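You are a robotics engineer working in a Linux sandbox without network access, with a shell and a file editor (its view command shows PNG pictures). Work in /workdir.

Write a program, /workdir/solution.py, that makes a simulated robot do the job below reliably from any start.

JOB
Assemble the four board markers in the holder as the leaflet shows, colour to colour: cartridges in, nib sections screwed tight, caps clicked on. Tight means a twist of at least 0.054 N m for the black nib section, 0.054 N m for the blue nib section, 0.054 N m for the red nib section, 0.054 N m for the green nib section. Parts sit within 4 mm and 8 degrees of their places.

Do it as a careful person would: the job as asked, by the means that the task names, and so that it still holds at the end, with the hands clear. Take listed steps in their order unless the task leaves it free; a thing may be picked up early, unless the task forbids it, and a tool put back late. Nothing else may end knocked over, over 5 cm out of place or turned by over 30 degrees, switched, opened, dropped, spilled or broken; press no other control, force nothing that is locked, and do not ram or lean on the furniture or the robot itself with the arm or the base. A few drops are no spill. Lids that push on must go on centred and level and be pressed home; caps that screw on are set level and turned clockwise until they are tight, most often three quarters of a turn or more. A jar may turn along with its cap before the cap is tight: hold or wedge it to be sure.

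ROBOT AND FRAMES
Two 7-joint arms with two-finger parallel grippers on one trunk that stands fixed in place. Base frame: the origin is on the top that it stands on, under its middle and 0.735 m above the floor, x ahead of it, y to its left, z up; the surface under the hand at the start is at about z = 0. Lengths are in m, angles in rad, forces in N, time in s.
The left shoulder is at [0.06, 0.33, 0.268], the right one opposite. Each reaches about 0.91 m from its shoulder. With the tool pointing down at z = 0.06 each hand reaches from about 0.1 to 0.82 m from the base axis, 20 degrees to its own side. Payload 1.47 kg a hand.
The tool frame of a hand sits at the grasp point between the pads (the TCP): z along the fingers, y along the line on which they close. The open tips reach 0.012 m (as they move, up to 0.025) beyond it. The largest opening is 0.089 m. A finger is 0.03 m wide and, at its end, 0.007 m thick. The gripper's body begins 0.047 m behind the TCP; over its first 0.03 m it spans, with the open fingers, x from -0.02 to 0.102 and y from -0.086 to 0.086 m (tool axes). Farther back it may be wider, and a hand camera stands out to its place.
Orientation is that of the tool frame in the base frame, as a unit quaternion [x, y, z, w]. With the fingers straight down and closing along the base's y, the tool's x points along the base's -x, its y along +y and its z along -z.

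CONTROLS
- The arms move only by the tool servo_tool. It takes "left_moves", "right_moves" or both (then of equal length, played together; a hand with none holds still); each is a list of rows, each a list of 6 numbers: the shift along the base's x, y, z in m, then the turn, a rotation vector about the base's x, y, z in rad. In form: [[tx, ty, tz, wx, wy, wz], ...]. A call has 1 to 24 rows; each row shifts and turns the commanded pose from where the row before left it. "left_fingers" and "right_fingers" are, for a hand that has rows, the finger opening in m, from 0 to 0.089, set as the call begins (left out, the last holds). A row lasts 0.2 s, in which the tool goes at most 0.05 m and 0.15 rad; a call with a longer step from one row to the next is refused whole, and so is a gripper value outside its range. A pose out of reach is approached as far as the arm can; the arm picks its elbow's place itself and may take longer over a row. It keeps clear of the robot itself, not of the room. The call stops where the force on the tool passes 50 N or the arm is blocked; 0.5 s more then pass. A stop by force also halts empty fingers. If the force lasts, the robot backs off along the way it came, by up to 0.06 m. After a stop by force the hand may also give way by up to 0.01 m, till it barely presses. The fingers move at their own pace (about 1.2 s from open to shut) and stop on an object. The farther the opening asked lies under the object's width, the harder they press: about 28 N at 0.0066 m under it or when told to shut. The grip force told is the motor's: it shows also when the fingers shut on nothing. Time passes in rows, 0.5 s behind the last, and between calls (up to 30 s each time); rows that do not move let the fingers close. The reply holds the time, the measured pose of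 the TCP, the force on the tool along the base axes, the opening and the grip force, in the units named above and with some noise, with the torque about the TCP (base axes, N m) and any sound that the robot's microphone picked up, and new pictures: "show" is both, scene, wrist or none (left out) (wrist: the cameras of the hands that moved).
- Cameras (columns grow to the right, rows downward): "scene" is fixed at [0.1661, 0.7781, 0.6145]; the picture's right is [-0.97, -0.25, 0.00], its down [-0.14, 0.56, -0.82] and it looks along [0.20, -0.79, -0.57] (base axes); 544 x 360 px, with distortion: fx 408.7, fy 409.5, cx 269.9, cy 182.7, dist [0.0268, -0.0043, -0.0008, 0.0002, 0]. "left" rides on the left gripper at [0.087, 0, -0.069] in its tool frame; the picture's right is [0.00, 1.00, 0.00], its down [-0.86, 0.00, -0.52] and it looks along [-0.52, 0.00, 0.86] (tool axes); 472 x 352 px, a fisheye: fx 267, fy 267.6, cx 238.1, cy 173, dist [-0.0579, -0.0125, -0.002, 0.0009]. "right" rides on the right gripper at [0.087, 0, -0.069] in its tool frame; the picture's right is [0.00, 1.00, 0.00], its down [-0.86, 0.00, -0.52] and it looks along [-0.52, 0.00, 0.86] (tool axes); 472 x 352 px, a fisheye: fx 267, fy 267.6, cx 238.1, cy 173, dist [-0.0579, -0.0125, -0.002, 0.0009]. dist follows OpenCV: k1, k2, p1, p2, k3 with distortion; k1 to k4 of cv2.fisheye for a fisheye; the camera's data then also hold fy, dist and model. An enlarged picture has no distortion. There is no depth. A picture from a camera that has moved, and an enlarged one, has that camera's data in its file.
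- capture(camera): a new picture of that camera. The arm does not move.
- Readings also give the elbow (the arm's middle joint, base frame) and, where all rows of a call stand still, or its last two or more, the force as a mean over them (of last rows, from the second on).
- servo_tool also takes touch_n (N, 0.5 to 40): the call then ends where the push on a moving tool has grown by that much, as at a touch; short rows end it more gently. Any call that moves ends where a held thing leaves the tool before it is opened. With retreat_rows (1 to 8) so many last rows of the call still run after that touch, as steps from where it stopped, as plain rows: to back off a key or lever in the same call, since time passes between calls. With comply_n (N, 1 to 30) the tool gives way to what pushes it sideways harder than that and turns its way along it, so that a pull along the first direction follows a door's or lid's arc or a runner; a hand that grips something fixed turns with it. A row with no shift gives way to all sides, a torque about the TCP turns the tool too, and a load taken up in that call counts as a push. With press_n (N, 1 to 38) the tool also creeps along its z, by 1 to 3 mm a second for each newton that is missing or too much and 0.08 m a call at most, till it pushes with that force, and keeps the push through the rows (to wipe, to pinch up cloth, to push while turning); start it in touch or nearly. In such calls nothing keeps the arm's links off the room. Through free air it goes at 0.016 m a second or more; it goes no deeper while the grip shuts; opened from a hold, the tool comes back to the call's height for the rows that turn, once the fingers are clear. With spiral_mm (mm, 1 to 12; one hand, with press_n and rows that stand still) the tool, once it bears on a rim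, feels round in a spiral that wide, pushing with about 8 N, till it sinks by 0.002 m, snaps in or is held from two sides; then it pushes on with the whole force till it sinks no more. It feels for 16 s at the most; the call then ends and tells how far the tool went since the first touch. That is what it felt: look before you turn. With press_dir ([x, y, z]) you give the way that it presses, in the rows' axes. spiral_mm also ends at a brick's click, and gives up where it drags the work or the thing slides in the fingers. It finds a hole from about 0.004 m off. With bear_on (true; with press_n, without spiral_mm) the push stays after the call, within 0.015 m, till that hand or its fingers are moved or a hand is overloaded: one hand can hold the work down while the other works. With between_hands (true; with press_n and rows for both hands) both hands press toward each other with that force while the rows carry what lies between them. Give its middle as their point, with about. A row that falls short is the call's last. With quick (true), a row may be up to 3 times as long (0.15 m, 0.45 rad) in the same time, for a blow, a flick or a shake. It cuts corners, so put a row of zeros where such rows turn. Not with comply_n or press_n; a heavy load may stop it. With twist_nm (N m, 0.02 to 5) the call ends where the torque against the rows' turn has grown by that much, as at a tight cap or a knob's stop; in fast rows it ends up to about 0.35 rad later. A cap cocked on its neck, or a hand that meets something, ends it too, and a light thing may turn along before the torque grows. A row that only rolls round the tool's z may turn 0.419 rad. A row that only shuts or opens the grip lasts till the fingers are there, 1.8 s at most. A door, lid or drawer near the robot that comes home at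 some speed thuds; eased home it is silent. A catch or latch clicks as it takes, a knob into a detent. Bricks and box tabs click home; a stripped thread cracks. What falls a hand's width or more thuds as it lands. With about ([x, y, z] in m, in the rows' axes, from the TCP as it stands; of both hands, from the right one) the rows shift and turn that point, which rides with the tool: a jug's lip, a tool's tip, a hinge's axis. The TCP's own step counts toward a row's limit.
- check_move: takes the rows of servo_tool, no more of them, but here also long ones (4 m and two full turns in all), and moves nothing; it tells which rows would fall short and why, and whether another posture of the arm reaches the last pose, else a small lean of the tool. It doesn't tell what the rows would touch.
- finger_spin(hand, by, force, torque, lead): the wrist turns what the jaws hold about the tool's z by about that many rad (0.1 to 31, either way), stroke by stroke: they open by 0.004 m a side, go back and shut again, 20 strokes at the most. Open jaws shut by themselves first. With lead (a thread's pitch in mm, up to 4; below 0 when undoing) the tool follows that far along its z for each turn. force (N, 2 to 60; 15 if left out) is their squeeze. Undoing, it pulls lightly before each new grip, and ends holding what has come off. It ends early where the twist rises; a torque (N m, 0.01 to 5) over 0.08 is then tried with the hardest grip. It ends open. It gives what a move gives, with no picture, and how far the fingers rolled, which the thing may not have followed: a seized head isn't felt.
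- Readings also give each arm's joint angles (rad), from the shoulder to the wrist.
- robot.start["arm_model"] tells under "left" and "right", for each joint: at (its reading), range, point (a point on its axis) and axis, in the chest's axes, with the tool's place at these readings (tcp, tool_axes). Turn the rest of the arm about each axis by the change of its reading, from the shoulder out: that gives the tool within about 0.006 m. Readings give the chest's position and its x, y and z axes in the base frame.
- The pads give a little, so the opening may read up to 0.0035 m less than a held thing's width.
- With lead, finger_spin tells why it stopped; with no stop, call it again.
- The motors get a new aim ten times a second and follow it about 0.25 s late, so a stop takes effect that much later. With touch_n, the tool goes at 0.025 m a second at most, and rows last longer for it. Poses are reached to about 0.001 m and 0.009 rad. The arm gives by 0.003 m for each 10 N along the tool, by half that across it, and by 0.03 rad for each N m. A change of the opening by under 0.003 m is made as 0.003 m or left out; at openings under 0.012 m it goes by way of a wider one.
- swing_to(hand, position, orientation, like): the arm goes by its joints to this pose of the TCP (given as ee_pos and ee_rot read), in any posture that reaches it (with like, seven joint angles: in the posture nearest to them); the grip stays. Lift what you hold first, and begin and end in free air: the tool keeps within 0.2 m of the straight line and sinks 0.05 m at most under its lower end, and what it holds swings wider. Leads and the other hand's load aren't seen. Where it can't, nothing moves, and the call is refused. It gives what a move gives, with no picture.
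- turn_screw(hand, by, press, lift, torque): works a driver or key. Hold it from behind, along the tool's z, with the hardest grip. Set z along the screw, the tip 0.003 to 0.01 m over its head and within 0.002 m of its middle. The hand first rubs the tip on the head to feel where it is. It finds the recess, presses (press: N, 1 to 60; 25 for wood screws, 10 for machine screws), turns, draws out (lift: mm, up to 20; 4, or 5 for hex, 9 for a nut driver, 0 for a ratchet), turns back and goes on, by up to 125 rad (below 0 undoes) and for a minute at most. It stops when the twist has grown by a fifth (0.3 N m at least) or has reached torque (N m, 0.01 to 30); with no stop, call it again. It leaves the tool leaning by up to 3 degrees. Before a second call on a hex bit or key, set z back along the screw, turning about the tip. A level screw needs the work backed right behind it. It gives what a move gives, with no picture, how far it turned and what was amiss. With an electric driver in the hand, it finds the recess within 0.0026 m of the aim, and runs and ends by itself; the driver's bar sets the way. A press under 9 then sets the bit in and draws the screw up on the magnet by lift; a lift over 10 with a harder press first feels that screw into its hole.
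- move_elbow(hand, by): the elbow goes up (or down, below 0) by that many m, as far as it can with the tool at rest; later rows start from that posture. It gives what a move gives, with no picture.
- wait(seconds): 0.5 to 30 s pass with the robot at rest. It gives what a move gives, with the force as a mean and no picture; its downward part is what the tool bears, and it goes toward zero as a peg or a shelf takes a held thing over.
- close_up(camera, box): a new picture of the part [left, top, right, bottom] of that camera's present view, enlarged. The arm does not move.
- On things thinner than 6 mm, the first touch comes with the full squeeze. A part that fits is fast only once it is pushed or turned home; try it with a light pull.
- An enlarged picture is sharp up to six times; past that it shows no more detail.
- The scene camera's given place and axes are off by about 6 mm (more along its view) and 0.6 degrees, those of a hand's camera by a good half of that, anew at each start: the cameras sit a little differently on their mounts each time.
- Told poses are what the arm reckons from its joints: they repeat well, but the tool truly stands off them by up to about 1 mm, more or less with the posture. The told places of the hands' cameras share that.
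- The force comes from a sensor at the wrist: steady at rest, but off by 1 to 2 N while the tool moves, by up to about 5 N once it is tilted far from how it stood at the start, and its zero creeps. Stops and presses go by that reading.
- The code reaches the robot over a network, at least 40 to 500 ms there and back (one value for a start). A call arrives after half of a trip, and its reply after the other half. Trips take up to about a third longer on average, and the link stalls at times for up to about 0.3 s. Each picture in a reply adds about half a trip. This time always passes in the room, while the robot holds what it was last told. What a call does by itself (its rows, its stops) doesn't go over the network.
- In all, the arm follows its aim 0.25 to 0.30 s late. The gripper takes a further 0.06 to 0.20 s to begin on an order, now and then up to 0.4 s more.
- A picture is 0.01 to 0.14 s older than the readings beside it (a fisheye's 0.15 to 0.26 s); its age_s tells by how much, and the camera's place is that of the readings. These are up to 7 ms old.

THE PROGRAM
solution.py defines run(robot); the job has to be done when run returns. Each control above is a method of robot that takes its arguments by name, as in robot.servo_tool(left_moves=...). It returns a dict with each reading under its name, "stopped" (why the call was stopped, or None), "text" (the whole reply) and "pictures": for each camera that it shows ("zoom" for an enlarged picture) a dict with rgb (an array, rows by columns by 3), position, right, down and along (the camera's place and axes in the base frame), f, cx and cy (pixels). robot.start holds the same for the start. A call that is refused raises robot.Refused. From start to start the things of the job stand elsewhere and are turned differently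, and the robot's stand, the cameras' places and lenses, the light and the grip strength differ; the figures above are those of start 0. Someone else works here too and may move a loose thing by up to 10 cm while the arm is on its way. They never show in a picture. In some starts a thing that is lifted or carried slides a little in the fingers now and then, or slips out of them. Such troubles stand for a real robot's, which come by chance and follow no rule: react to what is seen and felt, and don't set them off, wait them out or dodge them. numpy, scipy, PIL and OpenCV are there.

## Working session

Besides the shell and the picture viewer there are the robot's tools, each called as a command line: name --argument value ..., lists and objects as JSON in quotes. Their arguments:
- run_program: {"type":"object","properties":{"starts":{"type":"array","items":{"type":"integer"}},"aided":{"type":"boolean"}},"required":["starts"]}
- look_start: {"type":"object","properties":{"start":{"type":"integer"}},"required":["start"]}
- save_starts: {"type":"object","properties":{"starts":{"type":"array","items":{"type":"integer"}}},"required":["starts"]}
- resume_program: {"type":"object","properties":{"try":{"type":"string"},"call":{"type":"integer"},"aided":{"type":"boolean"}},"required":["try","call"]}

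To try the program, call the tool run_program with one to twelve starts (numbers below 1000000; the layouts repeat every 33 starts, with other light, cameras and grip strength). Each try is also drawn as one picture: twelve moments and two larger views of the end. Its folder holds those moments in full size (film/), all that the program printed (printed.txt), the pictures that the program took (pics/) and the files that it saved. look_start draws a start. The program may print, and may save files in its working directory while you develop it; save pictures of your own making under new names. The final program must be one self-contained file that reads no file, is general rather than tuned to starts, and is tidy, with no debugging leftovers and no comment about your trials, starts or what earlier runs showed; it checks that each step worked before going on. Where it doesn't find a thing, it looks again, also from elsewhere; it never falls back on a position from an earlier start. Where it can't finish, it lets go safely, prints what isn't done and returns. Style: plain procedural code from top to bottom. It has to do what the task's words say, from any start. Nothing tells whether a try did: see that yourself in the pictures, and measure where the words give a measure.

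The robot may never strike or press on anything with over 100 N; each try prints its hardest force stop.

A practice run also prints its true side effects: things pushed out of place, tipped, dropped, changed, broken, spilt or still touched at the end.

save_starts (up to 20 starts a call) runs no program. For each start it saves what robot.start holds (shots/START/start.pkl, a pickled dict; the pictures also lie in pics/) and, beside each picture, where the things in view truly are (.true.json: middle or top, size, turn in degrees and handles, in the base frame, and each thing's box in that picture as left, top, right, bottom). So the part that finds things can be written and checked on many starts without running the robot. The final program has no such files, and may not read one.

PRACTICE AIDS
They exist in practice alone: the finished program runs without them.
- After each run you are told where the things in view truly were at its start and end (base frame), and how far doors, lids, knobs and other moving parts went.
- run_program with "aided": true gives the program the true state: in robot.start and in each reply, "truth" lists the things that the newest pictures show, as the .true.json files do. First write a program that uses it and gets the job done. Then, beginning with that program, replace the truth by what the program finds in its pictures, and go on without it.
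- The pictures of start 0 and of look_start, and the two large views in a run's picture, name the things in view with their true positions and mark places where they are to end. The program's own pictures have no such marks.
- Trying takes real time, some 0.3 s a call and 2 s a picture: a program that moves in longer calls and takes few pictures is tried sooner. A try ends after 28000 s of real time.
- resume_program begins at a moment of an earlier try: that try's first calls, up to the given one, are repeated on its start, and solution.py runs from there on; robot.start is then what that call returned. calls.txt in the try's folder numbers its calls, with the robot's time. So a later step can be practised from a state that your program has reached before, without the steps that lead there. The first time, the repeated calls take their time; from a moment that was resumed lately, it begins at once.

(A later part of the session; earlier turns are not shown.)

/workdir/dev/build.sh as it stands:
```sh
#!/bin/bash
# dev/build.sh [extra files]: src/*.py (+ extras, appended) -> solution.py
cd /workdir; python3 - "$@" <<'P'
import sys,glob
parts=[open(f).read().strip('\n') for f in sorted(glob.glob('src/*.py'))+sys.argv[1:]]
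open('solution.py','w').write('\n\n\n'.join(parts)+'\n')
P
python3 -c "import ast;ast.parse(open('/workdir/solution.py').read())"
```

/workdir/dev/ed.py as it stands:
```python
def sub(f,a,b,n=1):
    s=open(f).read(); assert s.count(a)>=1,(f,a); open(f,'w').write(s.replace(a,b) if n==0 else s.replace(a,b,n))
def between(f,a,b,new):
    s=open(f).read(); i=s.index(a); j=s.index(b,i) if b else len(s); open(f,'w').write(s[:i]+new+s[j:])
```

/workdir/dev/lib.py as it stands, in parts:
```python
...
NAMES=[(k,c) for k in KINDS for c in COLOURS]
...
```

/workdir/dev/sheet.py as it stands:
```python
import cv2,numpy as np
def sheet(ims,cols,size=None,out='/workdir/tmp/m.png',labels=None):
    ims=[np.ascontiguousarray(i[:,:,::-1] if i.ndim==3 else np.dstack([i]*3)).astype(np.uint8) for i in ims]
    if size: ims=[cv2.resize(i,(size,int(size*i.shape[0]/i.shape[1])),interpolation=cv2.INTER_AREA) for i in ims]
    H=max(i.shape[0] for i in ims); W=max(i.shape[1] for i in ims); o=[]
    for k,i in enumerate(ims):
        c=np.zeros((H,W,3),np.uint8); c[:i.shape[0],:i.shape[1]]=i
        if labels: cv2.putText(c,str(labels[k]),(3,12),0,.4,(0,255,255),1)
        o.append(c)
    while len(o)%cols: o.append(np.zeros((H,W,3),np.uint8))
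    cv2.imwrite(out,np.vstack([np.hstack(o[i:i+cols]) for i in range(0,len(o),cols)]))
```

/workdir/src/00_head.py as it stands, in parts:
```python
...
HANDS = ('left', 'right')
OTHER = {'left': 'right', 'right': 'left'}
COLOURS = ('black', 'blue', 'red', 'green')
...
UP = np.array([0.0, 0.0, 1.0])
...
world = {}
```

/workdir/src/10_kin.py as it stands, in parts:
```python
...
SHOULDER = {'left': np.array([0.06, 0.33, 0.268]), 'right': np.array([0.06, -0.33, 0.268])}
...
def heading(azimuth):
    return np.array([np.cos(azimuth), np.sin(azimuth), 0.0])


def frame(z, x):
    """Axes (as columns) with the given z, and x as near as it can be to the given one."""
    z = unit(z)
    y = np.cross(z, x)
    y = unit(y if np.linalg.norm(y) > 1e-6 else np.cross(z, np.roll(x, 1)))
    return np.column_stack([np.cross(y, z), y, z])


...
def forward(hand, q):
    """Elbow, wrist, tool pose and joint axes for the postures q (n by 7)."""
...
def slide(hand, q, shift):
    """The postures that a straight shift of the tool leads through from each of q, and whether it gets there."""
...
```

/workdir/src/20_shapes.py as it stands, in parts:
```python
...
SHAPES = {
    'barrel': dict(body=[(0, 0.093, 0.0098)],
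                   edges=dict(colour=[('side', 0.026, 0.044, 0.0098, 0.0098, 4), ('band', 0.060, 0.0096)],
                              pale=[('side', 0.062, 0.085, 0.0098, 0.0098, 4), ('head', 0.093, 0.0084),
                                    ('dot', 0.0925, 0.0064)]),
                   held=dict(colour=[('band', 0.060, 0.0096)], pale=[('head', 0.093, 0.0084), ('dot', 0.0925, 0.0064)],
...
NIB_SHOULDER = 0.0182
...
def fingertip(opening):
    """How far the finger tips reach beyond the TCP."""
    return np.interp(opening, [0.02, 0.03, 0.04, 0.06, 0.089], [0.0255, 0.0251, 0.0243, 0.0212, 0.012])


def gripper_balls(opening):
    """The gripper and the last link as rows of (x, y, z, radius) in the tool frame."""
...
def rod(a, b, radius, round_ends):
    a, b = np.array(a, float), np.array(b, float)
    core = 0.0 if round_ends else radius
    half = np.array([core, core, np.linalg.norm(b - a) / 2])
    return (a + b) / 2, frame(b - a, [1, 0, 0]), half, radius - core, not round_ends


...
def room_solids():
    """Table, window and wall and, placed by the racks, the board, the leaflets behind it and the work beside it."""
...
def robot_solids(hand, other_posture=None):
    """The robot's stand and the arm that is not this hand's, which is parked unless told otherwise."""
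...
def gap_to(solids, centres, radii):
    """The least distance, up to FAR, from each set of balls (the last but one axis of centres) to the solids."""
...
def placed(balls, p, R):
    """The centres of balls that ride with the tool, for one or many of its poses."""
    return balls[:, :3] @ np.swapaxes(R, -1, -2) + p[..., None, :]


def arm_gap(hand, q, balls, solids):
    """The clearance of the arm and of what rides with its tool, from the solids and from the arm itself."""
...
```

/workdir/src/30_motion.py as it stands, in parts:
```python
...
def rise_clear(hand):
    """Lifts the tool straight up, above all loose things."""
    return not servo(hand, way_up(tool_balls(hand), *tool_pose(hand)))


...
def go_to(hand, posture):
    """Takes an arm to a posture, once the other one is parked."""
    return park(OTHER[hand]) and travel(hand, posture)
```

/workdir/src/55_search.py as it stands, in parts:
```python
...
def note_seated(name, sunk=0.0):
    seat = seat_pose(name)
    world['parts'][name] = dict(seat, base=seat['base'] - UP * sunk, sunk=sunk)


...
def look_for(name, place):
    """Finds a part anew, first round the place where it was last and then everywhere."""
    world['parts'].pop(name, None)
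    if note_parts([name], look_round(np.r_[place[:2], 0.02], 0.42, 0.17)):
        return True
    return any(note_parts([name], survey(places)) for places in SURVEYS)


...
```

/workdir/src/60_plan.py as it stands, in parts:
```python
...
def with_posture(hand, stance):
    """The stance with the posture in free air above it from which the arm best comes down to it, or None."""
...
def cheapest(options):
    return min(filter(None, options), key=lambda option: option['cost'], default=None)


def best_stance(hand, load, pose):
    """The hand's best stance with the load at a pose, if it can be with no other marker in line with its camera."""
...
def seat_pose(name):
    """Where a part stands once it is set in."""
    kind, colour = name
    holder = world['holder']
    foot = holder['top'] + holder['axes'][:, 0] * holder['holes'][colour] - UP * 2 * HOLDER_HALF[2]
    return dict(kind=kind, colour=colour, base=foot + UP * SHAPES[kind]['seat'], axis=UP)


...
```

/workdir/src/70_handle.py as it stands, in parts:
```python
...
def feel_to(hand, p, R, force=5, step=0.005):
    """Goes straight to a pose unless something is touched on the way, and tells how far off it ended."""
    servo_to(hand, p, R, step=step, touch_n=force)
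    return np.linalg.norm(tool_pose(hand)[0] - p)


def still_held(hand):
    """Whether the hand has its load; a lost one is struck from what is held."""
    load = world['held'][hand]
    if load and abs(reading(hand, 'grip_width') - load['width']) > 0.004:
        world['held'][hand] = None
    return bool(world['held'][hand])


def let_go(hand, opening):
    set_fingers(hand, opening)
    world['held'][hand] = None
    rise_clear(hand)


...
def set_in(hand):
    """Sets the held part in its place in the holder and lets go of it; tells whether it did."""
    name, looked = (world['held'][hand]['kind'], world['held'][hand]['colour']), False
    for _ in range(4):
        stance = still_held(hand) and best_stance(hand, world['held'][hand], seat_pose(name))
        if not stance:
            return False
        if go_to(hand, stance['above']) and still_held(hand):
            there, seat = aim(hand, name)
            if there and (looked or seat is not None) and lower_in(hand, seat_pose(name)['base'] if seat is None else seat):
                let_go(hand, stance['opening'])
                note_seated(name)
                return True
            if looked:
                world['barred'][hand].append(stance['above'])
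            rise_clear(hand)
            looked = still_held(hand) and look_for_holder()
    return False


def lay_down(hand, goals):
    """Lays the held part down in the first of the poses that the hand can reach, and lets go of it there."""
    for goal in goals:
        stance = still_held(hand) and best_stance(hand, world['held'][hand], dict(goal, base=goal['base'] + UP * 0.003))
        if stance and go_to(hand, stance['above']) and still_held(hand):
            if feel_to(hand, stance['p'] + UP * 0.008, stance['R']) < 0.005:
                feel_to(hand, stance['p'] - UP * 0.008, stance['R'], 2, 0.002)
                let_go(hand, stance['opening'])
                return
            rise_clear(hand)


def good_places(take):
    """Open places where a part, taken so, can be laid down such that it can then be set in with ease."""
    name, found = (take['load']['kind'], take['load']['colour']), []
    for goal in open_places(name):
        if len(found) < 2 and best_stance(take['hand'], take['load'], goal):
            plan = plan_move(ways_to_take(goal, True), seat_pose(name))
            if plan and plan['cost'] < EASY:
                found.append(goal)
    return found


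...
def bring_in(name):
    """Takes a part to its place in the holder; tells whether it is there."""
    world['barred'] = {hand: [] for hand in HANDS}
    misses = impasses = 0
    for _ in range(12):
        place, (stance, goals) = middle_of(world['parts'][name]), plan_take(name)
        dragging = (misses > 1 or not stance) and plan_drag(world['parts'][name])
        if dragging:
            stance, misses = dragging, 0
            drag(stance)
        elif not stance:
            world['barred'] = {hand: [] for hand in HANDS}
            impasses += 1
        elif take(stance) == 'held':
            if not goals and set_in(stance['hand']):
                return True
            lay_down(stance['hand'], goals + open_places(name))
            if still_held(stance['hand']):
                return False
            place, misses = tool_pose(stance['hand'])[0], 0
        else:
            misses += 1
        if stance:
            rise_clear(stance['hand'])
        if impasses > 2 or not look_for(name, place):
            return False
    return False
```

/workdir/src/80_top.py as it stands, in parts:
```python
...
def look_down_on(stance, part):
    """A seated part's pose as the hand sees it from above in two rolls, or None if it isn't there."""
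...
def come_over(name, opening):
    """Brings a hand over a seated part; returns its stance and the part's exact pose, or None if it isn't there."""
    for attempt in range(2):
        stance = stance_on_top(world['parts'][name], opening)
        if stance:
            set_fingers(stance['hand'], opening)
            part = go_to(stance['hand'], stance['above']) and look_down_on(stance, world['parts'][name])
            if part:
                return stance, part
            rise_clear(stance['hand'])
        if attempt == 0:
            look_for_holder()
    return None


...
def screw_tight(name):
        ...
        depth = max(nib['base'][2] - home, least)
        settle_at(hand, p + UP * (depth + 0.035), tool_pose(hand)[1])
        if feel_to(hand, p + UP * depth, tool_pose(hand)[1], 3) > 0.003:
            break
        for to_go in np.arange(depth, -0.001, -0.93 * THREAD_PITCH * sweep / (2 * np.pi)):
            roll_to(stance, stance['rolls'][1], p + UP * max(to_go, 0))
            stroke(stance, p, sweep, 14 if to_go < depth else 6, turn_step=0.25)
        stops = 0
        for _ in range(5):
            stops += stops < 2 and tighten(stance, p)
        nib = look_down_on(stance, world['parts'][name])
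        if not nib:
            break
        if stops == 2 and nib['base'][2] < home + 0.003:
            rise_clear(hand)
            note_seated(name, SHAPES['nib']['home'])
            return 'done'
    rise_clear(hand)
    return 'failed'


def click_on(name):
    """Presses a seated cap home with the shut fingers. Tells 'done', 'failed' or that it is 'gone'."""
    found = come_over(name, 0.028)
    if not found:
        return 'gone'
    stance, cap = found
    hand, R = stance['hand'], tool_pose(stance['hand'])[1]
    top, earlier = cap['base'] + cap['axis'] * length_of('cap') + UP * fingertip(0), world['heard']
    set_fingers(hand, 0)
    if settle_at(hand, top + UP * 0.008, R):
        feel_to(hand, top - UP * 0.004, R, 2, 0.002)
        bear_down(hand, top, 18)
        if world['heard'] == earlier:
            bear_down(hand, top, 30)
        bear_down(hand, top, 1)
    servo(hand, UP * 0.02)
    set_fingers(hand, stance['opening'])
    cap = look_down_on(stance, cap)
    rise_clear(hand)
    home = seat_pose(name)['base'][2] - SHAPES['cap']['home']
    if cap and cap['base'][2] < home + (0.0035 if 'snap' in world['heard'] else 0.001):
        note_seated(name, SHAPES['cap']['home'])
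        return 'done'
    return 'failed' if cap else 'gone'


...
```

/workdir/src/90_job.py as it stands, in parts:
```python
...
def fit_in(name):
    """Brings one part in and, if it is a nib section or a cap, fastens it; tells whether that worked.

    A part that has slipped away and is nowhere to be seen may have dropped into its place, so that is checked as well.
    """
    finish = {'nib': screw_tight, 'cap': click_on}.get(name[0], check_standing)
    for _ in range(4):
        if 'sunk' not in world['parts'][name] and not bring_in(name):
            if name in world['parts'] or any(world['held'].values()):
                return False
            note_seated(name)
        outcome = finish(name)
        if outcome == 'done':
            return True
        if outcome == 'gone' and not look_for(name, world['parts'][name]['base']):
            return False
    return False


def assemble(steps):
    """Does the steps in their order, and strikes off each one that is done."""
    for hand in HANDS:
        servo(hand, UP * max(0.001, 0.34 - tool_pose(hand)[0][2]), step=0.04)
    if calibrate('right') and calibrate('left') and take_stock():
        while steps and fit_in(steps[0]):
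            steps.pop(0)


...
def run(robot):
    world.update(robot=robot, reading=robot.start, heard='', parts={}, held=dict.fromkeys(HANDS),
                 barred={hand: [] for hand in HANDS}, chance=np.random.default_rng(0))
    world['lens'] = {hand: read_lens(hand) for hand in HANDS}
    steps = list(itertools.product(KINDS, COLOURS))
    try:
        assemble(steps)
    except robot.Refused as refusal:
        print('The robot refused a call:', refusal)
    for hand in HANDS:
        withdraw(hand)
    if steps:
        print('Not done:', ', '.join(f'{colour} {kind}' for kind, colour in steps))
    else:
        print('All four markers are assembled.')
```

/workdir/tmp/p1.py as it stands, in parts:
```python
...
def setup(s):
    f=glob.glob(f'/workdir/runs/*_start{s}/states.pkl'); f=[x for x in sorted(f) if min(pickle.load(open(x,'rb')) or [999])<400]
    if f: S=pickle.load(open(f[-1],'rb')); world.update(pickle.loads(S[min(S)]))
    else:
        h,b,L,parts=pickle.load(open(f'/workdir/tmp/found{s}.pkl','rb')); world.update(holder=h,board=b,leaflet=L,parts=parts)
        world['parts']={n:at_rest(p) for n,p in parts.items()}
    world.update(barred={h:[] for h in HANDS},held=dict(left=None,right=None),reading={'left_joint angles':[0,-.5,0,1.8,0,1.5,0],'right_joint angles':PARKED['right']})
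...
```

```bash
cd /workdir && grep -n "right" runs/041_start9/trace.txt | head -20; grep -n "right" runs/041_start68/trace.txt | head; grep "other arm" runs/041_start9/log.txt | head -4 | cut -c1-420;  grep "other arm" runs/041_start68/log.txt | head -4 | cut -c1-420; echo; grep -h "top .*right" runs/0{35,38,40,41}*/trace.txt | wc -l; grep -c "top .*right" runs/0{35,38,40,41}*/trace.txt | grep -v ":0"; grep -c "take right" runs/0{35,38,40,41}*/trace.txt | grep -v ":0"; grep -c "other arm" runs/0{35,38,40,41}*/log.txt | grep -v ":0"
```

```text
1:13 calibrate right True (-3.1 4.0 4.1)
109:950     ! servo  right hand out of reach, approached as far as the arm can: row 6 (row 6: the arm would meet the other arm; short by 0.0 m and 0.052 rad)
110:951     ! servo  right hand out of reach, approached as far as the arm can: row 1 (row 1: the arm would meet the other arm; short by 0.001 m and 0.052 rad)
111:953   top 0.85 (1.7 0.4 0.4) [ 0.005 -0.006] err(0.5 -0.1 0.4) tilt0 rolls [-2.4  1.7] right rel 0
112:954     ! servo  right hand out of reach, approached as far as the arm can: row 1 (row 1: the arm would meet the other arm; short by 0.016 m and 0.0 rad)
113:955     ! servo  right hand out of reach, approached as far as the arm can: row 1 (row 1: the arm would meet the other arm; short by 0.016 m and 0.0 rad)
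114:956     ! servo  right hand out of reach, approached as far as the arm can: row 1 (row 1: the arm would meet the other arm; short by 0.016 m and 0.0 rad)
115:957     ! servo  right hand out of reach, approached as far as the arm can: row 1 (row 1: the arm would meet the other arm; short by 0.005 m and 0.0 rad)
117:966     ! servo  right hand out of reach, approached as far as the arm can: row 6 (row 6: the arm would meet the other arm; short by 0.0 m and 0.052 rad)
118:967     ! servo  right hand out of reach, approached as far as the arm can: row 1 (row 1: the arm would meet the other arm; short by 0.0 m and 0.052 rad)
119:969   top 0.85 (1.8 0.6 0.6) [ 0.003 -0.004] err(0.6 0.2 0.6) tilt0 rolls [-2.4  1.7] right rel 0
120:970     ! servo  right hand out of reach, approached as far as the arm can: row 1 (row 1: the arm would meet the other arm; short by 0.016 m and 0.0 rad)
121:971     ! servo  right hand out of reach, approached as far as the arm can: row 1 (row 1: the arm would meet the other arm; short by 0.016 m and 0.0 rad)
122:972     ! servo  right hand out of reach, approached as far as the arm can: row 1 (row 1: the arm would meet the other arm; short by 0.016 m and 0.0 rad)
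123:973     ! servo  right hand out of reach, approached as far as the arm can: row 1 (row 1: the arm would meet the other arm; short by 0.005 m and 0.0 rad)
125:984     ! servo  right hand out of reach, approached as far as the arm can: row 6 (row 6: the arm would meet the other arm; short by 0.0 m and 0.052 rad)
126:985     ! servo  right hand out of reach, approached as far as the arm can: row 1 (row 1: the arm would meet the other arm; short by 0.001 m and 0.052 rad)
127:987   top 0.85 (1.5 0.6 0.3) [ 0.003 -0.004] err(0.4 0.2 0.4) tilt0 rolls [-2.4  1.7] right rel 0
128:988     ! servo  right hand out of reach, approached as far as the arm can: row 1 (row 1: the arm would meet the other arm; short by 0.017 m and 0.0 rad)
129:989     ! servo  right hand out of reach, approached as far as the arm can: row 1 (row 1: the arm would meet the other arm; short by 0.017 m and 0.0 rad)
1:13 calibrate right True (-1.3 1.6 0.3)
90:649     ! servo  right hand out of reach, approached as far as the arm can: row 6 (row 6: the arm would meet the other arm; short by 0.0 m and 0.244 rad)
91:650     ! servo  right hand out of reach, approached as far as the arm can: row 1 (row 1: the arm would meet the other arm; short by 0.0 m and 0.087 rad)
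92:652   top 0.89 (1.2 0.0 1.0) [0.002 0.001] err(-0.5 -0.3 1.1) tilt0 rolls [-1.5  0.9] right rel 0
93:656     ! servo  right hand out of reach, approached as far as the arm can: row 1 (row 1: the arm would meet the other arm; short by 0.0 m and 0.175 rad)
94:657     ! servo  right hand out of reach, approached as far as the arm can: row 1 (row 1: the arm would meet the other arm; short by 0.0 m and 0.087 rad)
95:665     ! servo  right hand out of reach, approached as far as the arm can: row 7 (row 7: the arm would meet the other arm; short by 0.0 m and 0.175 rad)
96:666     ! servo  right hand out of reach, approached as far as the arm can: row 1 (row 1: the arm would meet the other arm; short by 0.001 m and 0.087 rad)
97:667     ! servo  right hand out of reach, approached as far as the arm can: row 1 (row 1: the arm would meet the other arm; short by 0.001 m and 0.087 rad)
98:668     ! servo  right hand out of reach, approached as far as the arm can: row 1 (row 1: the arm would meet the other arm; short by 0.001 m and 0.087 rad)
950 1498.3 servo_tool right 6x(0.1 0.1 0.3)[0.  0.  2.2] {} -> (253.3 184.4 203.5) F[1.3, 0.1, -0.3] T0.03 w0.0276 q[1.07, 0.29, 0.16, 1.75, -0.05, 1.11, -1.02]  ['right hand out of reach, approached as far as the arm can: row 6 (row 6: the arm would meet the other arm; short by 0.0 m and 0.052 rad)']
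951 1499.2 servo_tool right 1x(0.4 0.3 -0.1)[-0.   -0.    0.05] {} -> (253.4 184.8 203.4) F[1.0, -0.2, -0.2] T0.03 w0.0276 q[1.07, 0.29, 0.16, 1.75, -0.05, 1.11, -1.02]  ['right hand out of reach, approached as far as the arm can: row 1 (row 1: the arm would meet the other arm; short by 0.001 m and 0.052 rad)']
954 1501.4 servo_tool right 1x(2.1 0.2 -17.3)[0. 0. 0.] {} -> (253.2 185.2 202.1) F[1.2, -0.2, -0.1] T0.03 w0.0276 q[1.07, 0.29, 0.16, 1.75, -0.05, 1.1, -1.02]  ['right hand out of reach, approached as far as the arm can: row 1 (row 1: the arm would meet the other arm; short by 0.016 m and 0.0 rad)']
955 1502.2 servo_tool right 1x(2.3 -0.2 -16.0)[0. 0. 0.] {} -> (253.2 185.1 202.2) F[1.3, -0.2, -0.2] T0.03 w0.0276 q[1.07, 0.29, 0.16, 1.75, -0.05, 1.1, -1.02]  ['right hand out of reach, approached as far as the arm can: row 1 (row 1: the arm would meet the other arm; short by 0.016 m and 0.0 rad)']
649 1145.8 servo_tool right 6x(-0.3 -0.2 -0.5)[0.  0.  2.2] {} -> (156.5 136.5 195.5) F[0.0, 0.0, 0.1] T0.0 w0.0285 q[1.07, 0.06, 0.3, 2.07, -0.02, 1.02, 0.04]  ['right hand out of reach, approached as far as the arm can: row 6 (row 6: the arm would meet the other arm; short by 0.0 m and 0.244 rad)']
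650 1146.7 servo_tool right 3x(-0.3 0.1 0.0)[ 0.   -0.    0.25] {} -> (156.5 136.5 195.6) F[0.0, 0.1, 0.1] T0.01 w0.0285 q[1.07, 0.06, 0.3, 2.07, -0.02, 1.02, 0.05]  ['right hand out of reach, approached as far as the arm can: row 1 (row 1: the arm would meet the other arm; short by 0.0 m and 0.087 rad)']
656 1154.2 servo_tool right 1x(0.3 0.1 -0.3)[0.   0.   0.35] {} -> (157.7 136.6 144.1) F[0.1, 0.1, 0.1] T0.01 w0.0285 q[1.05, 0.13, 0.32, 2.14, -0.05, 0.88, -0.12]  ['right hand out of reach, approached as far as the arm can: row 1 (row 1: the arm would meet the other arm; short by 0.0 m and 0.175 rad)']
657 1155.1 servo_tool right 2x(-0.2 0.0 -0.3)[ 0.   -0.    0.17] {} -> (157.6 136.5 144.2) F[0.1, 0.1, 0.0] T0.01 w0.0285 q[1.05, 0.13, 0.32, 2.14, -0.05, 0.88, -0.12]  ['right hand out of reach, approached as far as the arm can: row 1 (row 1: the arm would meet the other arm; short by 0.0 m and 0.087 rad)']

16
runs/038_start2/trace.txt:4
runs/040_start30/trace.txt:2
runs/041_start68/trace.txt:6
runs/041_start9/trace.txt:4
runs/035_start16/trace.txt:1
runs/035_start9/trace.txt:8
runs/038_start10/trace.txt:1
runs/038_start2/trace.txt:1
runs/038_start24/trace.txt:1
runs/038_start26/trace.txt:1
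runs/038_start6/trace.txt:5
runs/040_start13/trace.txt:3
runs/040_start14/trace.txt:1
runs/040_start16/trace.txt:3
runs/040_start23/trace.txt:1
runs/040_start28/trace.txt:1
runs/041_start16/trace.txt:3
runs/041_start32/trace.txt:1
runs/041_start4/trace.txt:1
runs/041_start59/trace.txt:1
runs/035_start3/log.txt:2
runs/038_start2/log.txt:24
runs/038_start26/log.txt:1
runs/041_start59/log.txt:1
runs/041_start68/log.txt:36
runs/041_start9/log.txt:25
```

```bash
cd /workdir && cat tmp/p1.py; cat dev/odd.py; grep -h "REFUSED" runs/0{38,40,41}*/trace.txt | cut -c1-220 | head -30; grep -h "fell short\|short" runs/0{38,40,41}*/trace.txt | cut -c1-200 | sed 's/[0-9.]\+/N/g' | sort | uniq -c | sort -rn | head
```

```text
exec(open('/workdir/dev/lib.py').read())
def setup(s):
    f=glob.glob(f'/workdir/runs/*_start{s}/states.pkl'); f=[x for x in sorted(f) if min(pickle.load(open(x,'rb')) or [999])<400]
    if f: S=pickle.load(open(f[-1],'rb')); world.update(pickle.loads(S[min(S)]))
    else:
        h,b,L,parts=pickle.load(open(f'/workdir/tmp/found{s}.pkl','rb')); world.update(holder=h,board=b,leaflet=L,parts=parts)
        world['parts']={n:at_rest(p) for n,p in parts.items()}
    world.update(barred={h:[] for h in HANDS},held=dict(left=None,right=None),reading={'left_joint angles':[0,-.5,0,1.8,0,1.5,0],'right_joint angles':PARKED['right']})
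if __name__=='__main__':
  for s in map(int,sys.argv[1:]):
    setup(s); t0=time.time(); line=''
    for n in NAMES:
        part=world['parts'].get(n)
        if n[0] in KINDS[2:]:
            P=plan_move(ways_to_take(part,True),seat_pose(n))
            if P and P['cost']<EASY: line+=' '+say(P).split('/')[0]
            else:
                T=ways_to_take(part,False); line+=f' [{n[1]}-{n[0]} {say(P) if P else "-"} | {say(T[0]) if T else "NONE"}]'
        note_seated(n,SHAPES[n[0]]['home'])
    print(s,f'{time.time()-t0:.0f}s',line,flush=True)
"""dev/odd.py runs/NNN* : the unusual lines of traces"""
import sys,re,glob
for d in sys.argv[1:]:
    L=open(d+'/trace.txt').read().split('\n'); out=[]; step=''; sp=0
    for l in L:
        if '==' in l: step=l.split('== ')[1]; continue
        odd=re.search(r'[A-Z]{3,}|Traceback|Error|File|False|failed|gone|None$|thud|crack|force on|blocked|left the tool',l) and 'true-nom' not in l and not (l.endswith('None') and 'in hand' in l and 'FIT' not in l)
        m=re.search(r'true-nom\(tool\)\(([^)]*)\) tilt(\d+)',l)
        if m and (max(abs(float(x)) for x in m[1].split())>1.6 or int(m[2])>3 or 'FIT' in l): odd=True
        if 'LAY_DOWN' in l or 'LOOK_FOR ' in l: odd=False
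        m=re.search(r'(?:see|confirm|top|stands).*err\(([^)]*)\)',l)
        if m and max(abs(float(x)) for x in m[1].split())>1.9: odd=True
        m=re.search(r'rel (-?\d+)',l)
        if m and abs(int(m[1]))>4: odd=True
        if ' went ' in l: sp+=1; odd=False
        if odd:
            if step: out.append('  -- '+step); step=''
            out.append('  '+re.sub(r' +',' ',l)[:150])
    print(d,L[-2],'spirals',sp,'|',open(d+'/printed.txt').read().strip()[:50]); print('\n'.join(out[:int(__import__('os').environ.get('N',22))]))
141   REFUSED swing_to left [0.13, 0.51, 1.85, 2.03, -0.76, 1.47, 0.14] it found no way there; nothing moved
144   REFUSED swing_to left [0.13, 0.51, 1.85, 2.03, -0.76, 1.47, 0.14] it found no way there; nothing moved
147   REFUSED swing_to left [0.13, 0.51, 1.85, 2.03, -0.76, 1.47, 0.14] it found no way there; nothing moved
1326   REFUSED swing_to right [0.31, 0.02, 1.06, 2.22, 0.89, 0.9, -2.26] it found no way there; nothing moved
1329   REFUSED swing_to right [0.31, 0.02, 1.06, 2.22, 0.89, 0.9, -2.26] it found no way there; nothing moved
1332   REFUSED swing_to right [0.31, 0.02, 1.06, 2.22, 0.89, 0.9, -2.26] it found no way there; nothing moved
1783   REFUSED swing_to left [-0.69, -1.1, 0.85, 2.62, 0.43, 1.92, 2.51] it found no way there; nothing moved
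1786   REFUSED swing_to left [-0.69, -1.1, 0.85, 2.62, 0.43, 1.92, 2.51] it found no way there; nothing moved
1789   REFUSED swing_to left [-0.69, -1.1, 0.85, 2.62, 0.43, 1.92, 2.51] it found no way there; nothing moved
1385   REFUSED swing_to left [2.17, -1.33, -0.01, 2.26, 0.04, 1.51, 1.21] it found no way there; nothing moved
797   REFUSED swing_to left [-0.42, -0.61, 0.34, 2.62, -1.86, -0.16, -0.81] it found no way there; nothing moved
1075   REFUSED swing_to right [1.21, 0.17, 0.09, 1.88, 0.2, 1.3, -0.42] it found no way there; nothing moved
1078   REFUSED swing_to right [1.21, 0.17, 0.09, 1.88, 0.2, 1.3, -0.42] it found no way there; nothing moved
1081   REFUSED swing_to right [1.21, 0.17, 0.09, 1.88, 0.2, 1.3, -0.42] it found no way there; nothing moved
1116   REFUSED swing_to left [0.27, -0.73, 0.64, 2.6, -2.59, -1.13, -0.98] it found no way there; nothing moved
1119   REFUSED swing_to left [0.27, -0.73, 0.64, 2.6, -2.59, -1.13, -0.98] it found no way there; nothing moved
1122   REFUSED swing_to left [0.27, -0.73, 0.64, 2.6, -2.59, -1.13, -0.98] it found no way there; nothing moved
1196   REFUSED swing_to right [1.43, -0.11, 0.03, 2.28, -0.01, 0.83, 0.1] it found no way there; nothing moved
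1199   REFUSED swing_to right [1.43, -0.11, 0.03, 2.28, -0.01, 0.83, 0.1] it found no way there; nothing moved
1201   REFUSED swing_to right [1.32, -0.12, 0.11, 2.21, 0.08, 0.99, 0.14] it found no way there; nothing moved
1689   REFUSED swing_to right [1.41, 0.03, -0.05, 2.13, 0.33, 0.79, 1.18] it found no way there; nothing moved
1692   REFUSED swing_to right [1.41, 0.03, -0.05, 2.13, 0.33, 0.79, 1.18] it found no way there; nothing moved
1695   REFUSED swing_to right [1.41, 0.03, -0.05, 2.13, 0.33, 0.79, 1.18] it found no way there; nothing moved
1730   REFUSED swing_to right [1.45, 0.03, -0.1, 2.13, 0.37, 0.81, -2.0] it found no way there; nothing moved
1733   REFUSED swing_to right [1.45, 0.03, -0.1, 2.13, 0.37, 0.81, -2.0] it found no way there; nothing moved
1736   REFUSED swing_to right [1.45, 0.03, -0.1, 2.13, 0.37, 0.81, -2.0] it found no way there; nothing moved
1769   REFUSED swing_to left [-0.56, -1.44, 0.67, 2.68, 0.49, 2.16, -0.49] it found no way there; nothing moved
1772   REFUSED swing_to left [-0.56, -1.44, 0.67, 2.68, 0.49, 2.16, -0.49] it found no way there; nothing moved
1773   REFUSED swing_to left [-0.36, -1.45, 0.67, 2.59, 0.52, 2.25, -0.59] it found no way there; nothing moved
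443   REFUSED swing_to left [1.0, -0.21, 0.05, 2.35, 2.18, -0.45, 1.37] it found no way there; nothing moved
     87 N     ! servo  right hand out of reach, approached as far as the arm can: row N (row N: the arm would meet the other arm; short by N m and N rad)
      3 N     ! servo  left hand out of reach, approached as far as the arm can: row N (row N: the arm would meet the robot's body; short by N m and N rad)
```

```bash
cd /workdir && export OMP_NUM_THREADS=1 OPENBLAS_NUM_THREADS=1 && cat > tmp/r1.py <<'E'
exec(open('/workdir/dev/lib.py').read())
FAR=0.3
import collections
names=['Lcol0','Lcol1','Rcol0','Rcol1','stand','box','mast','head','upper','fore','hand']
rows=[]
for f in sorted(glob.glob('/workdir/runs/0[34]*/log.txt')):
    for l in open(f):
        w=l.split()
        if len(w)>4 and w[3]=='right' and w[2]=='servo_tool':
            q=np.array(eval(re.search(r' q(\[[^]]*\])',l)[1]))
            if q[0]>.5: rows.append((f.split('/')[-2],w[0],q,'other arm' in l,float(re.search(r' w([\d.]+)',l)[1])))
print(len(rows))
S=robot_solids('right')
def gaps(q,wd):
    f=forward('right',q); b=gripper_balls(wd); tool=placed(b,f['p'],f['R']); along=np.linspace(0,1,5)[:,None]
    arm=np.concatenate([f['elbow'][:,None],f['forearm'][:,None]*(1-along)+f['wrist'][:,None]*along],1)
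    return np.array([[gap_to([S[i]],tool,b[:,3])[0],gap_to([S[i]],arm,[0.085,0.08,0.065,0.065,0.07,0.08])[0]] for i in (0,1,8,9,10)]).T.ravel()
G=np.array([gaps(r[2],r[4]) for r in rows]); bad=np.array([r[3] for r in rows])
print('tool: col0 col1 upper fore hand | arm: same')
seen=set()
for r,g in zip(rows,G):
    k=(r[0],tuple(r[2].round(1)))
    if r[3] and k not in seen: seen.add(k); print(r[0],r[1],r[2],(g*1e3).round().astype(int))
print('ok min',(G[~bad].min(0)*1e3).round()); print('ok p2',(np.percentile(G[~bad],2,axis=0)*1e3).round())
E
python3 tmp/r1.py
```

```text
874
tool: col0 col1 upper fore hand | arm: same
038_start2 646 [ 1.2   0.05  0.17  2.08 -0.02  1.01  0.03] [111  60  30  53 208 269 160  57  56 262]
038_start2 655 [ 1.18  0.12  0.19  2.15 -0.04  0.86 -0.13] [ 69  47  23  77 216 231 141  65  78 269]
038_start2 664 [ 1.09  0.13  0.28  2.15 -0.06  0.86 -0.12] [ 68  48  26  80 217 230 140  66  81 269]
038_start2 675 [ 1.01  0.13  0.36  2.16 -0.06  0.86 -0.14] [ 67  48  27  83 219 230 142  69  84 272]
038_start2 697 [ 0.9   0.14  0.48  2.15 -0.09  0.86 -0.13] [ 64  43  21  78 217 230 141  66  81 269]
038_start2 708 [ 0.86  0.14  0.52  2.16 -0.1   0.85 -0.19] [ 61  41  19  80 219 230 142  68  83 272]
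038_start2 796 [ 0.76  0.06  0.61  2.07 -0.04  1.01  0.05] [115  62  31  55 206 272 162  60  59 261]
038_start2 1417 [ 1.26  0.04  0.1   2.05 -0.    1.06  0.02] [122  63  33  51 205 280 167  57  54 260]
038_start2 1439 [ 2.46  0.09 -1.12  2.04  0.09  1.06 -0.06] [122  58  27  46 203 279 164  49  45 258]
038_start26 974 [ 1.18  0.77  0.12  1.46 -0.92  0.93 -1.31] [ 89  37   7 183 137 114  62  33 118 166]
041_start59 962 [ 1.18  0.77  0.11  1.46 -0.91  0.92 -1.32] [ 92  41  11 185 138 116  66  36 119 168]
041_start68 649 [ 1.07  0.06  0.3   2.07 -0.02  1.02  0.04] [110  60  30  54 205 268 159  57  56 260]
041_start68 656 [ 1.05  0.13  0.32  2.14 -0.05  0.88 -0.12] [ 69  48  25  79 215 232 141  65  79 267]
041_start68 665 [ 0.98  0.14  0.39  2.14 -0.06  0.87 -0.1 ] [ 69  49  26  81 215 230 140  66  81 267]
041_start68 678 [ 0.92  0.14  0.45  2.15 -0.08  0.87 -0.12] [ 68  49  27  83 217 230 142  69  84 269]
041_start68 689 [ 0.88  0.14  0.49  2.15 -0.08  0.87 -0.12] [ 69  49  27  83 217 231 143  69  84 270]
041_start68 700 [ 0.85  0.15  0.53  2.15 -0.09  0.86 -0.16] [ 61  42  20  81 217 228 140  67  83 269]
041_start68 711 [ 0.83  0.15  0.55  2.15 -0.1   0.86 -0.16] [ 62  42  20  81 217 229 141  68  83 269]
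041_start68 829 [ 0.85  0.06  0.53  2.08 -0.04  1.01  0.07] [109  59  29  52 207 268 159  57  56 262]
041_start68 1427 [ 1.12  0.04  0.25  2.05 -0.01  1.06  0.02] [119  59  28  48 205 279 166  55  51 260]
041_start68 1432 [ 1.12  0.05  0.25  2.05 -0.01  1.05  0.03] [116  59  28  49 204 275 163  55  52 258]
041_start68 1443 [ 1.04  0.04  0.33  2.05 -0.02  1.05  0.04] [122  60  30  48 205 280 166  56  52 260]
041_start68 1457 [ 0.98  0.05  0.4   2.05 -0.03  1.05  0.05] [116  57  26  45 204 276 162  53  50 259]
041_start68 1474 [ 2.51  0.2  -1.19  2.09  0.21  0.98 -0.13] [ 98  58  29  58 207 250 143  46  49 260]
041_start9 950 [ 1.07  0.29  0.16  1.75 -0.05  1.11 -1.02] [114  58  29 113 157 270 157  90  98 205]
041_start9 966 [ 1.09  0.29  0.14  1.75 -0.04  1.1  -1.02] [114  57  27 112 156 269 156  88  97 204]
041_start9 1000 [ 1.06  0.29  0.16  1.75 -0.06  1.1  -1.02] [119  65  35 117 159 273 161  94 103 207]
ok min [44. 33.  7. 17.  9. 62. 46.  5. 25. 58.]
ok p2 [ 55.  37.  16.  48.  20. 130.  70.  32.  39.  67.]
```

```bash
cd /workdir && export OMP_NUM_THREADS=1 OPENBLAS_NUM_THREADS=1 && cat dev/ed.py && python3 - <<'E'
exec(open('/workdir/dev/ed.py').read())
between('src/80_top.py','def stance_on_top','def roll_to','''def free_rolls(stance):
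    """The least and the greatest angle to which the tool can roll all the way down to a stance, or None."""
    hand, above, rolls = stance['hand'], stance['above'], np.linspace(-4, 4, 81)
    shoulder = SHOULDER[OTHER[hand]]
    solids = room_solids() + robot_solids(hand) + [rod(shoulder, shoulder + UP * 0.02, 0.125, True)]
    start, free = forward(hand, above), True
    for posture in slide(hand, above[None], stance['p'] - start['p'][0])[0][:, 0]:
        q = posture + np.outer(rolls * np.sign(start['axes'][0, 6, 2]), np.eye(7)[6])
        free &= (np.abs(q[:, 6]) < 2.1) & (arm_gap(hand, q, gripper_balls(stance['opening']), solids) > 0.015)
    stretches = ndimage.label(free)[0]
    return rolls[stretches == stretches[40]][[0, -1]] if free[39:42].all() else None


def stance_on_top(part, opening):
    """The best stance with the fingers straight down over a seated part. A hand that has failed there counts less."""
    load = dict(part, base=UP * (fingertip(opening) + NIB_SHOULDER), axis=-UP)
    options = []
    for hand, azimuth in itertools.product(HANDS, np.arange(8) * np.pi / 4):
        R = frame(-UP, heading(azimuth))
        stance = with_posture(hand, dict(load=load, p=part['base'] - R @ load['base'], R=R, opening=opening, cost=0))
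        rolls = free_rolls(stance) if stance else None
        if rolls is not None:
            cost = stance['cost'] - 0.5 * np.ptp(rolls) + 0.2 * abs(rolls.mean()) + 2 * len(world['barred'][hand])
            options.append(dict(stance, rolls=rolls, cost=cost))
    return cheapest(options)


def give_up(stance):
    """Takes the hand up from a stance in which it has failed, and bars that."""
    world['barred'][stance['hand']].append(stance['above'])
    rise_clear(stance['hand'])


''')
E
git status 2>/dev/null | head -1; sed -n 1,60p src/80_top.py
```

```text
def sub(f,a,b,n=1):
    s=open(f).read(); assert s.count(a)>=1,(f,a); open(f,'w').write(s.replace(a,b) if n==0 else s.replace(a,b,n))
def between(f,a,b,new):
    s=open(f).read(); i=s.index(a); j=s.index(b,i) if b else len(s); open(f,'w').write(s[:i]+new+s[j:])
# ---------------------------------------------------------------- working on a marker from above
TWIST = 0.09


def free_rolls(stance):
    """The least and the greatest angle to which the tool can roll all the way down to a stance, or None."""
    hand, above, rolls = stance['hand'], stance['above'], np.linspace(-4, 4, 81)
    shoulder = SHOULDER[OTHER[hand]]
    solids = room_solids() + robot_solids(hand) + [rod(shoulder, shoulder + UP * 0.02, 0.125, True)]
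    start, free = forward(hand, above), True
    for posture in slide(hand, above[None], stance['p'] - start['p'][0])[0][:, 0]:
        q = posture + np.outer(rolls * np.sign(start['axes'][0, 6, 2]), np.eye(7)[6])
        free &= (np.abs(q[:, 6]) < 2.1) & (arm_gap(hand, q, gripper_balls(stance['opening']), solids) > 0.015)
    stretches = ndimage.label(free)[0]
    return rolls[stretches == stretches[40]][[0, -1]] if free[39:42].all() else None


def stance_on_top(part, opening):
    """The best stance with the fingers straight down over a seated part. A hand that has failed there counts less."""
    load = dict(part, base=UP * (fingertip(opening) + NIB_SHOULDER), axis=-UP)
    options = []
    for hand, azimuth in itertools.product(HANDS, np.arange(8) * np.pi / 4):
        R = frame(-UP, heading(azimuth))
        stance = with_posture(hand, dict(load=load, p=part['base'] - R @ load['base'], R=R, opening=opening, cost=0))
        rolls = free_rolls(stance) if stance else None
        if rolls is not None:
            cost = stance['cost'] - 0.5 * np.ptp(rolls) + 0.2 * abs(rolls.mean()) + 2 * len(world['barred'][hand])
            options.append(dict(stance, rolls=rolls, cost=cost))
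    return cheapest(options)


def give_up(stance):
    """Takes the hand up from a stance in which it has failed, and bars that."""
    world['barred'][stance['hand']].append(stance['above'])
    rise_clear(stance['hand'])


def roll_to(stance, roll, p, **options):
    """Takes the tool to a place, and rolls it the direct way to an angle that is counted from the stance."""
    here, R = tool_pose(stance['hand'])
    now = np.arctan2(*(R @ stance['R'].T)[[1, 0], 0])
    now += 2 * np.pi * np.round((np.mean(stance['rolls']) - now) / (2 * np.pi))
    servo(stance['hand'], p - here, UP * (roll - now), turn_step=0.14 if np.linalg.norm(p - here) > 0.003 else 0.4, **options)
    return settle_at(stance['hand'], p, turn_about(2, roll) @ stance['R'])


def look_down_on(stance, part):
    """A seated part's pose as the hand sees it from above in two rolls, or None if it isn't there."""
    hover, middle = stance['p'] + UP * 0.055, np.mean(stance['rolls'])
    if feel_to(stance['hand'], hover, tool_pose(stance['hand'])[1]) > 0.005:
        return None
    views = []
    for roll in np.clip([middle - 1.1, middle + 1.1], *stance['rolls']):
        roll_to(stance, roll, hover)
        views.append(close_up(stance['hand'], middle_of(part), 0.04))
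    for shift, turn in ((0.002, 0.03), (0.0007, 0.015)):
        part = fit_part(part, views, np.eye(3), (shift, shift, shift, turn, turn, 0))
    return part if part['match'] > (0.55 if part['kind'] == 'cap' else FAIR_MATCH) else None
```

```bash
cd /workdir && export OMP_NUM_THREADS=1 OPENBLAS_NUM_THREADS=1 && python3 - <<'E'
exec(open('/workdir/dev/ed.py').read())
f='src/80_top.py'
sub(f,"""                return stance, part
            rise_clear(stance['hand'])""","""                return stance, part
            give_up(stance)""")
sub(f,"""            return 'done'
    rise_clear(hand)
    return 'failed'""","""            return 'done'
    give_up(stance)
    return 'failed'""")
sub(f,"""    cap = look_down_on(stance, cap)
    rise_clear(hand)
    home = seat_pose(name)['base'][2] - SHAPES['cap']['home']
    if cap and cap['base'][2] < home + (0.0035 if 'snap' in world['heard'] else 0.001):
        note_seated(name, SHAPES['cap']['home'])
        return 'done'
    return 'failed' if cap else 'gone'""","""    cap = look_down_on(stance, cap)
    home = seat_pose(name)['base'][2] - SHAPES['cap']['home']
    if cap and cap['base'][2] < home + (0.0035 if 'snap' in world['heard'] else 0.001):
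        rise_clear(hand)
        note_seated(name, SHAPES['cap']['home'])
        return 'done'
    give_up(stance)
    return 'failed'""")
f='src/20_shapes.py'
open(f,'a').write('''

def lift_bars():
    world['barred'] = {hand: [] for hand in HANDS}
''')
f='src/70_handle.py'
sub(f,"world['barred'] = {hand: [] for hand in HANDS}","lift_bars()",0)
between(f,'def lay_down','def good_places','''def lay_down(hand, goals):
    """Lays the held part down in the first of the poses that the hand can reach, and lets go of it there.

    One that has slid up between the fingers is let go as low as they can get.
    """
    for height, goal in itertools.product((0.003, 0.015, 0.04, 0.07), goals):
        stance = still_held(hand) and best_stance(hand, world['held'][hand], dict(goal, base=goal['base'] + UP * height))
        if stance and go_to(hand, stance['above']) and still_held(hand):
            if feel_to(hand, stance['p'] + UP * 0.008, stance['R']) < 0.005:
                feel_to(hand, stance['p'] - UP * (height + 0.005), stance['R'], 2, 0.002)
                let_go(hand, stance['opening'])
                return
            rise_clear(hand)


''')
f='src/90_job.py'
between(f,"    for _ in range(4):","def assemble",'''    for _ in range(5):
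        if 'sunk' not in world['parts'][name]:
            if not bring_in(name) and (name in world['parts'] or any(world['held'].values())):
                return False
            lift_bars()
            note_seated(name)
        outcome = finish(name)
        if outcome == 'done':
            return True
        if outcome == 'gone' and not look_for(name, world['parts'][name]['base']):
            note_seated(name)
    return False


''')
sub(f,"A part that has slipped away and is nowhere to be seen may have dropped into its place, so that is checked as well.","A part that is nowhere to be seen may be in its place after all, so that is checked as well.")
sub(f,"""held=dict.fromkeys(HANDS),
                 barred={hand: [] for hand in HANDS}, chance=np.random.default_rng(0))""","""held=dict.fromkeys(HANDS),
                 chance=np.random.default_rng(0))
    lift_bars()""")
E
cat > tmp/t1.py <<'E'
exec(open('/workdir/tmp/p1.py').read().split("if __name__")[0])
for s in range(33):
    try: setup(s)
    except Exception as e: print(s,e); continue
    t0=time.time(); line=''
    for n in NAMES[:12]: note_seated(n,SHAPES[n[0]]['home'])
    for c in COLOURS:
        st=stance_on_top(world['parts']['nib',c],.028)
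        line+=f" {st['hand'][0]}{np.ptp(st['rolls']):.1f}/{st['cost']:.1f}" if st else ' NONE'
    print(s,f'{time.time()-t0:.0f}s',world['holder']['top'][:2].round(2),line,flush=True)
E
python3 tmp/t1.py
```

```text
0 1s [ 0.35 -0.04]  l4.0/-1.7 l4.1/-1.8 l4.1/-1.5 l4.0/-1.4
1 1s [0.37 0.08]  l4.1/-1.8 l4.1/-1.9 l4.1/-1.7 l4.1/-1.6
2 2s [0.16 0.06]  r1.9/0.9 l4.1/-0.7 l4.1/-1.4 l4.1/-1.7
3 1s [ 0.29 -0.01]  l4.1/-1.8 l4.1/-1.8 l4.0/-1.4 l4.1/-1.7
4 1s [0.41 0.11]  l4.1/-1.7 l4.1/-1.9 l4.1/-1.4 l4.1/-1.7
5 1s [0.33 0.48]  l4.1/-1.1 l4.1/-1.4 l4.1/-1.6 l4.1/-1.8
6 1s [0.32 0.11]  l4.1/-1.8 l4.1/-1.8 l4.1/-1.7 l4.1/-1.3
7 1s [0.38 0.12]  l4.1/-1.7 l4.1/-1.8 l4.1/-1.8 l4.1/-1.6
8 1s [0.39 0.14]  l4.1/-1.8 l4.1/-1.8 l4.1/-1.8 l4.1/-1.4
9 1s [0.25 0.11]  l4.1/-1.8 l4.1/-1.5 l4.1/-1.2 l4.1/-0.1
10 1s [0.31 0.11]  l4.1/-1.1 l4.1/-1.6 l4.1/-1.8 l4.1/-1.8
11 1s [0.37 0.13]  l4.1/-1.6 l4.1/-1.8 l4.1/-1.9 l4.1/-1.7
12 1s [0.38 0.07]  l4.1/-1.6 l4.1/-1.7 l4.1/-1.7 l4.1/-1.8
13 1s [ 0.31 -0.12]  l4.1/-1.4 l4.1/-1.2 l4.1/-1.2 l4.1/-1.7
14 2s [ 0.22 -0.08]  l2.0/-0.3 l4.1/-1.6 l4.1/-1.7 l4.1/-1.7
15 1s [0.35 0.08]  l4.1/-1.7 l4.1/-1.8 l4.1/-1.7 l4.1/-1.6
16 1s [0.41 0.16]  l4.1/-1.8 l4.1/-1.7 l4.1/-1.8 l4.1/-1.7
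17 1s [0.37 0.08]  l4.1/-1.8 l4.1/-1.9 l4.1/-1.7 l4.1/-1.6
18 1s [0.37 0.23]  l4.1/-1.5 l4.1/-1.6 l4.1/-1.7 l4.1/-1.8
19 1s [0.35 0.39]  l4.1/-1.6 l4.1/-1.4 l4.1/-1.3 l4.1/-1.2
20 1s [0.37 0.08]  l4.1/-1.8 l4.1/-1.9 l4.1/-1.7 l4.1/-1.5
21 1s [0.34 0.08]  l4.1/-1.7 l4.1/-1.8 l4.1/-1.8 l4.1/-1.7
22 2s [0.37 0.08]  l4.1/-1.8 l4.1/-1.9 l4.1/-1.7 l4.1/-1.6
23 1s [0.33 0.13]  l4.1/-1.0 l4.1/-1.6 l4.1/-1.8 l4.1/-1.7
24 1s [0.34 0.04]  l4.1/-1.7 l4.0/-1.6 l4.1/-1.9 l4.1/-1.8
25 1s [0.4 0.3]  l4.1/-1.8 l4.1/-1.8 l4.1/-1.7 l4.1/-1.7
26 1s [ 0.35 -0.04]  l4.1/-1.7 l4.1/-1.8 l4.1/-1.8 l4.1/-1.5
27 1s [0.35 0.25]  l4.1/-1.1 l4.1/-1.3 l4.1/-1.6 l4.1/-1.7
28 1s [0.33 0.26]  l4.1/-1.3 l4.1/-1.2 l4.1/-1.3 l4.1/-1.5
29 1s [0.37 0.03]  l4.1/-1.8 l4.1/-1.7 l4.1/-1.7 l4.1/-1.8
30 1s [0.26 0.4 ]  l2.2/2.8 l2.6/2.3 l4.1/0.5 l4.1/-1.0
31 1s [ 0.26 -0.02]  l4.1/-1.7 l4.1/-1.7 l4.1/-1.7 l4.1/-1.8
32 1s [0.32 0.1 ]  l4.1/-1.8 l4.1/-1.8 l4.1/-1.7 l4.1/-1.6
```

```bash
cd /workdir && dev/build.sh dev/trace.py
```

```text
(no output)
```

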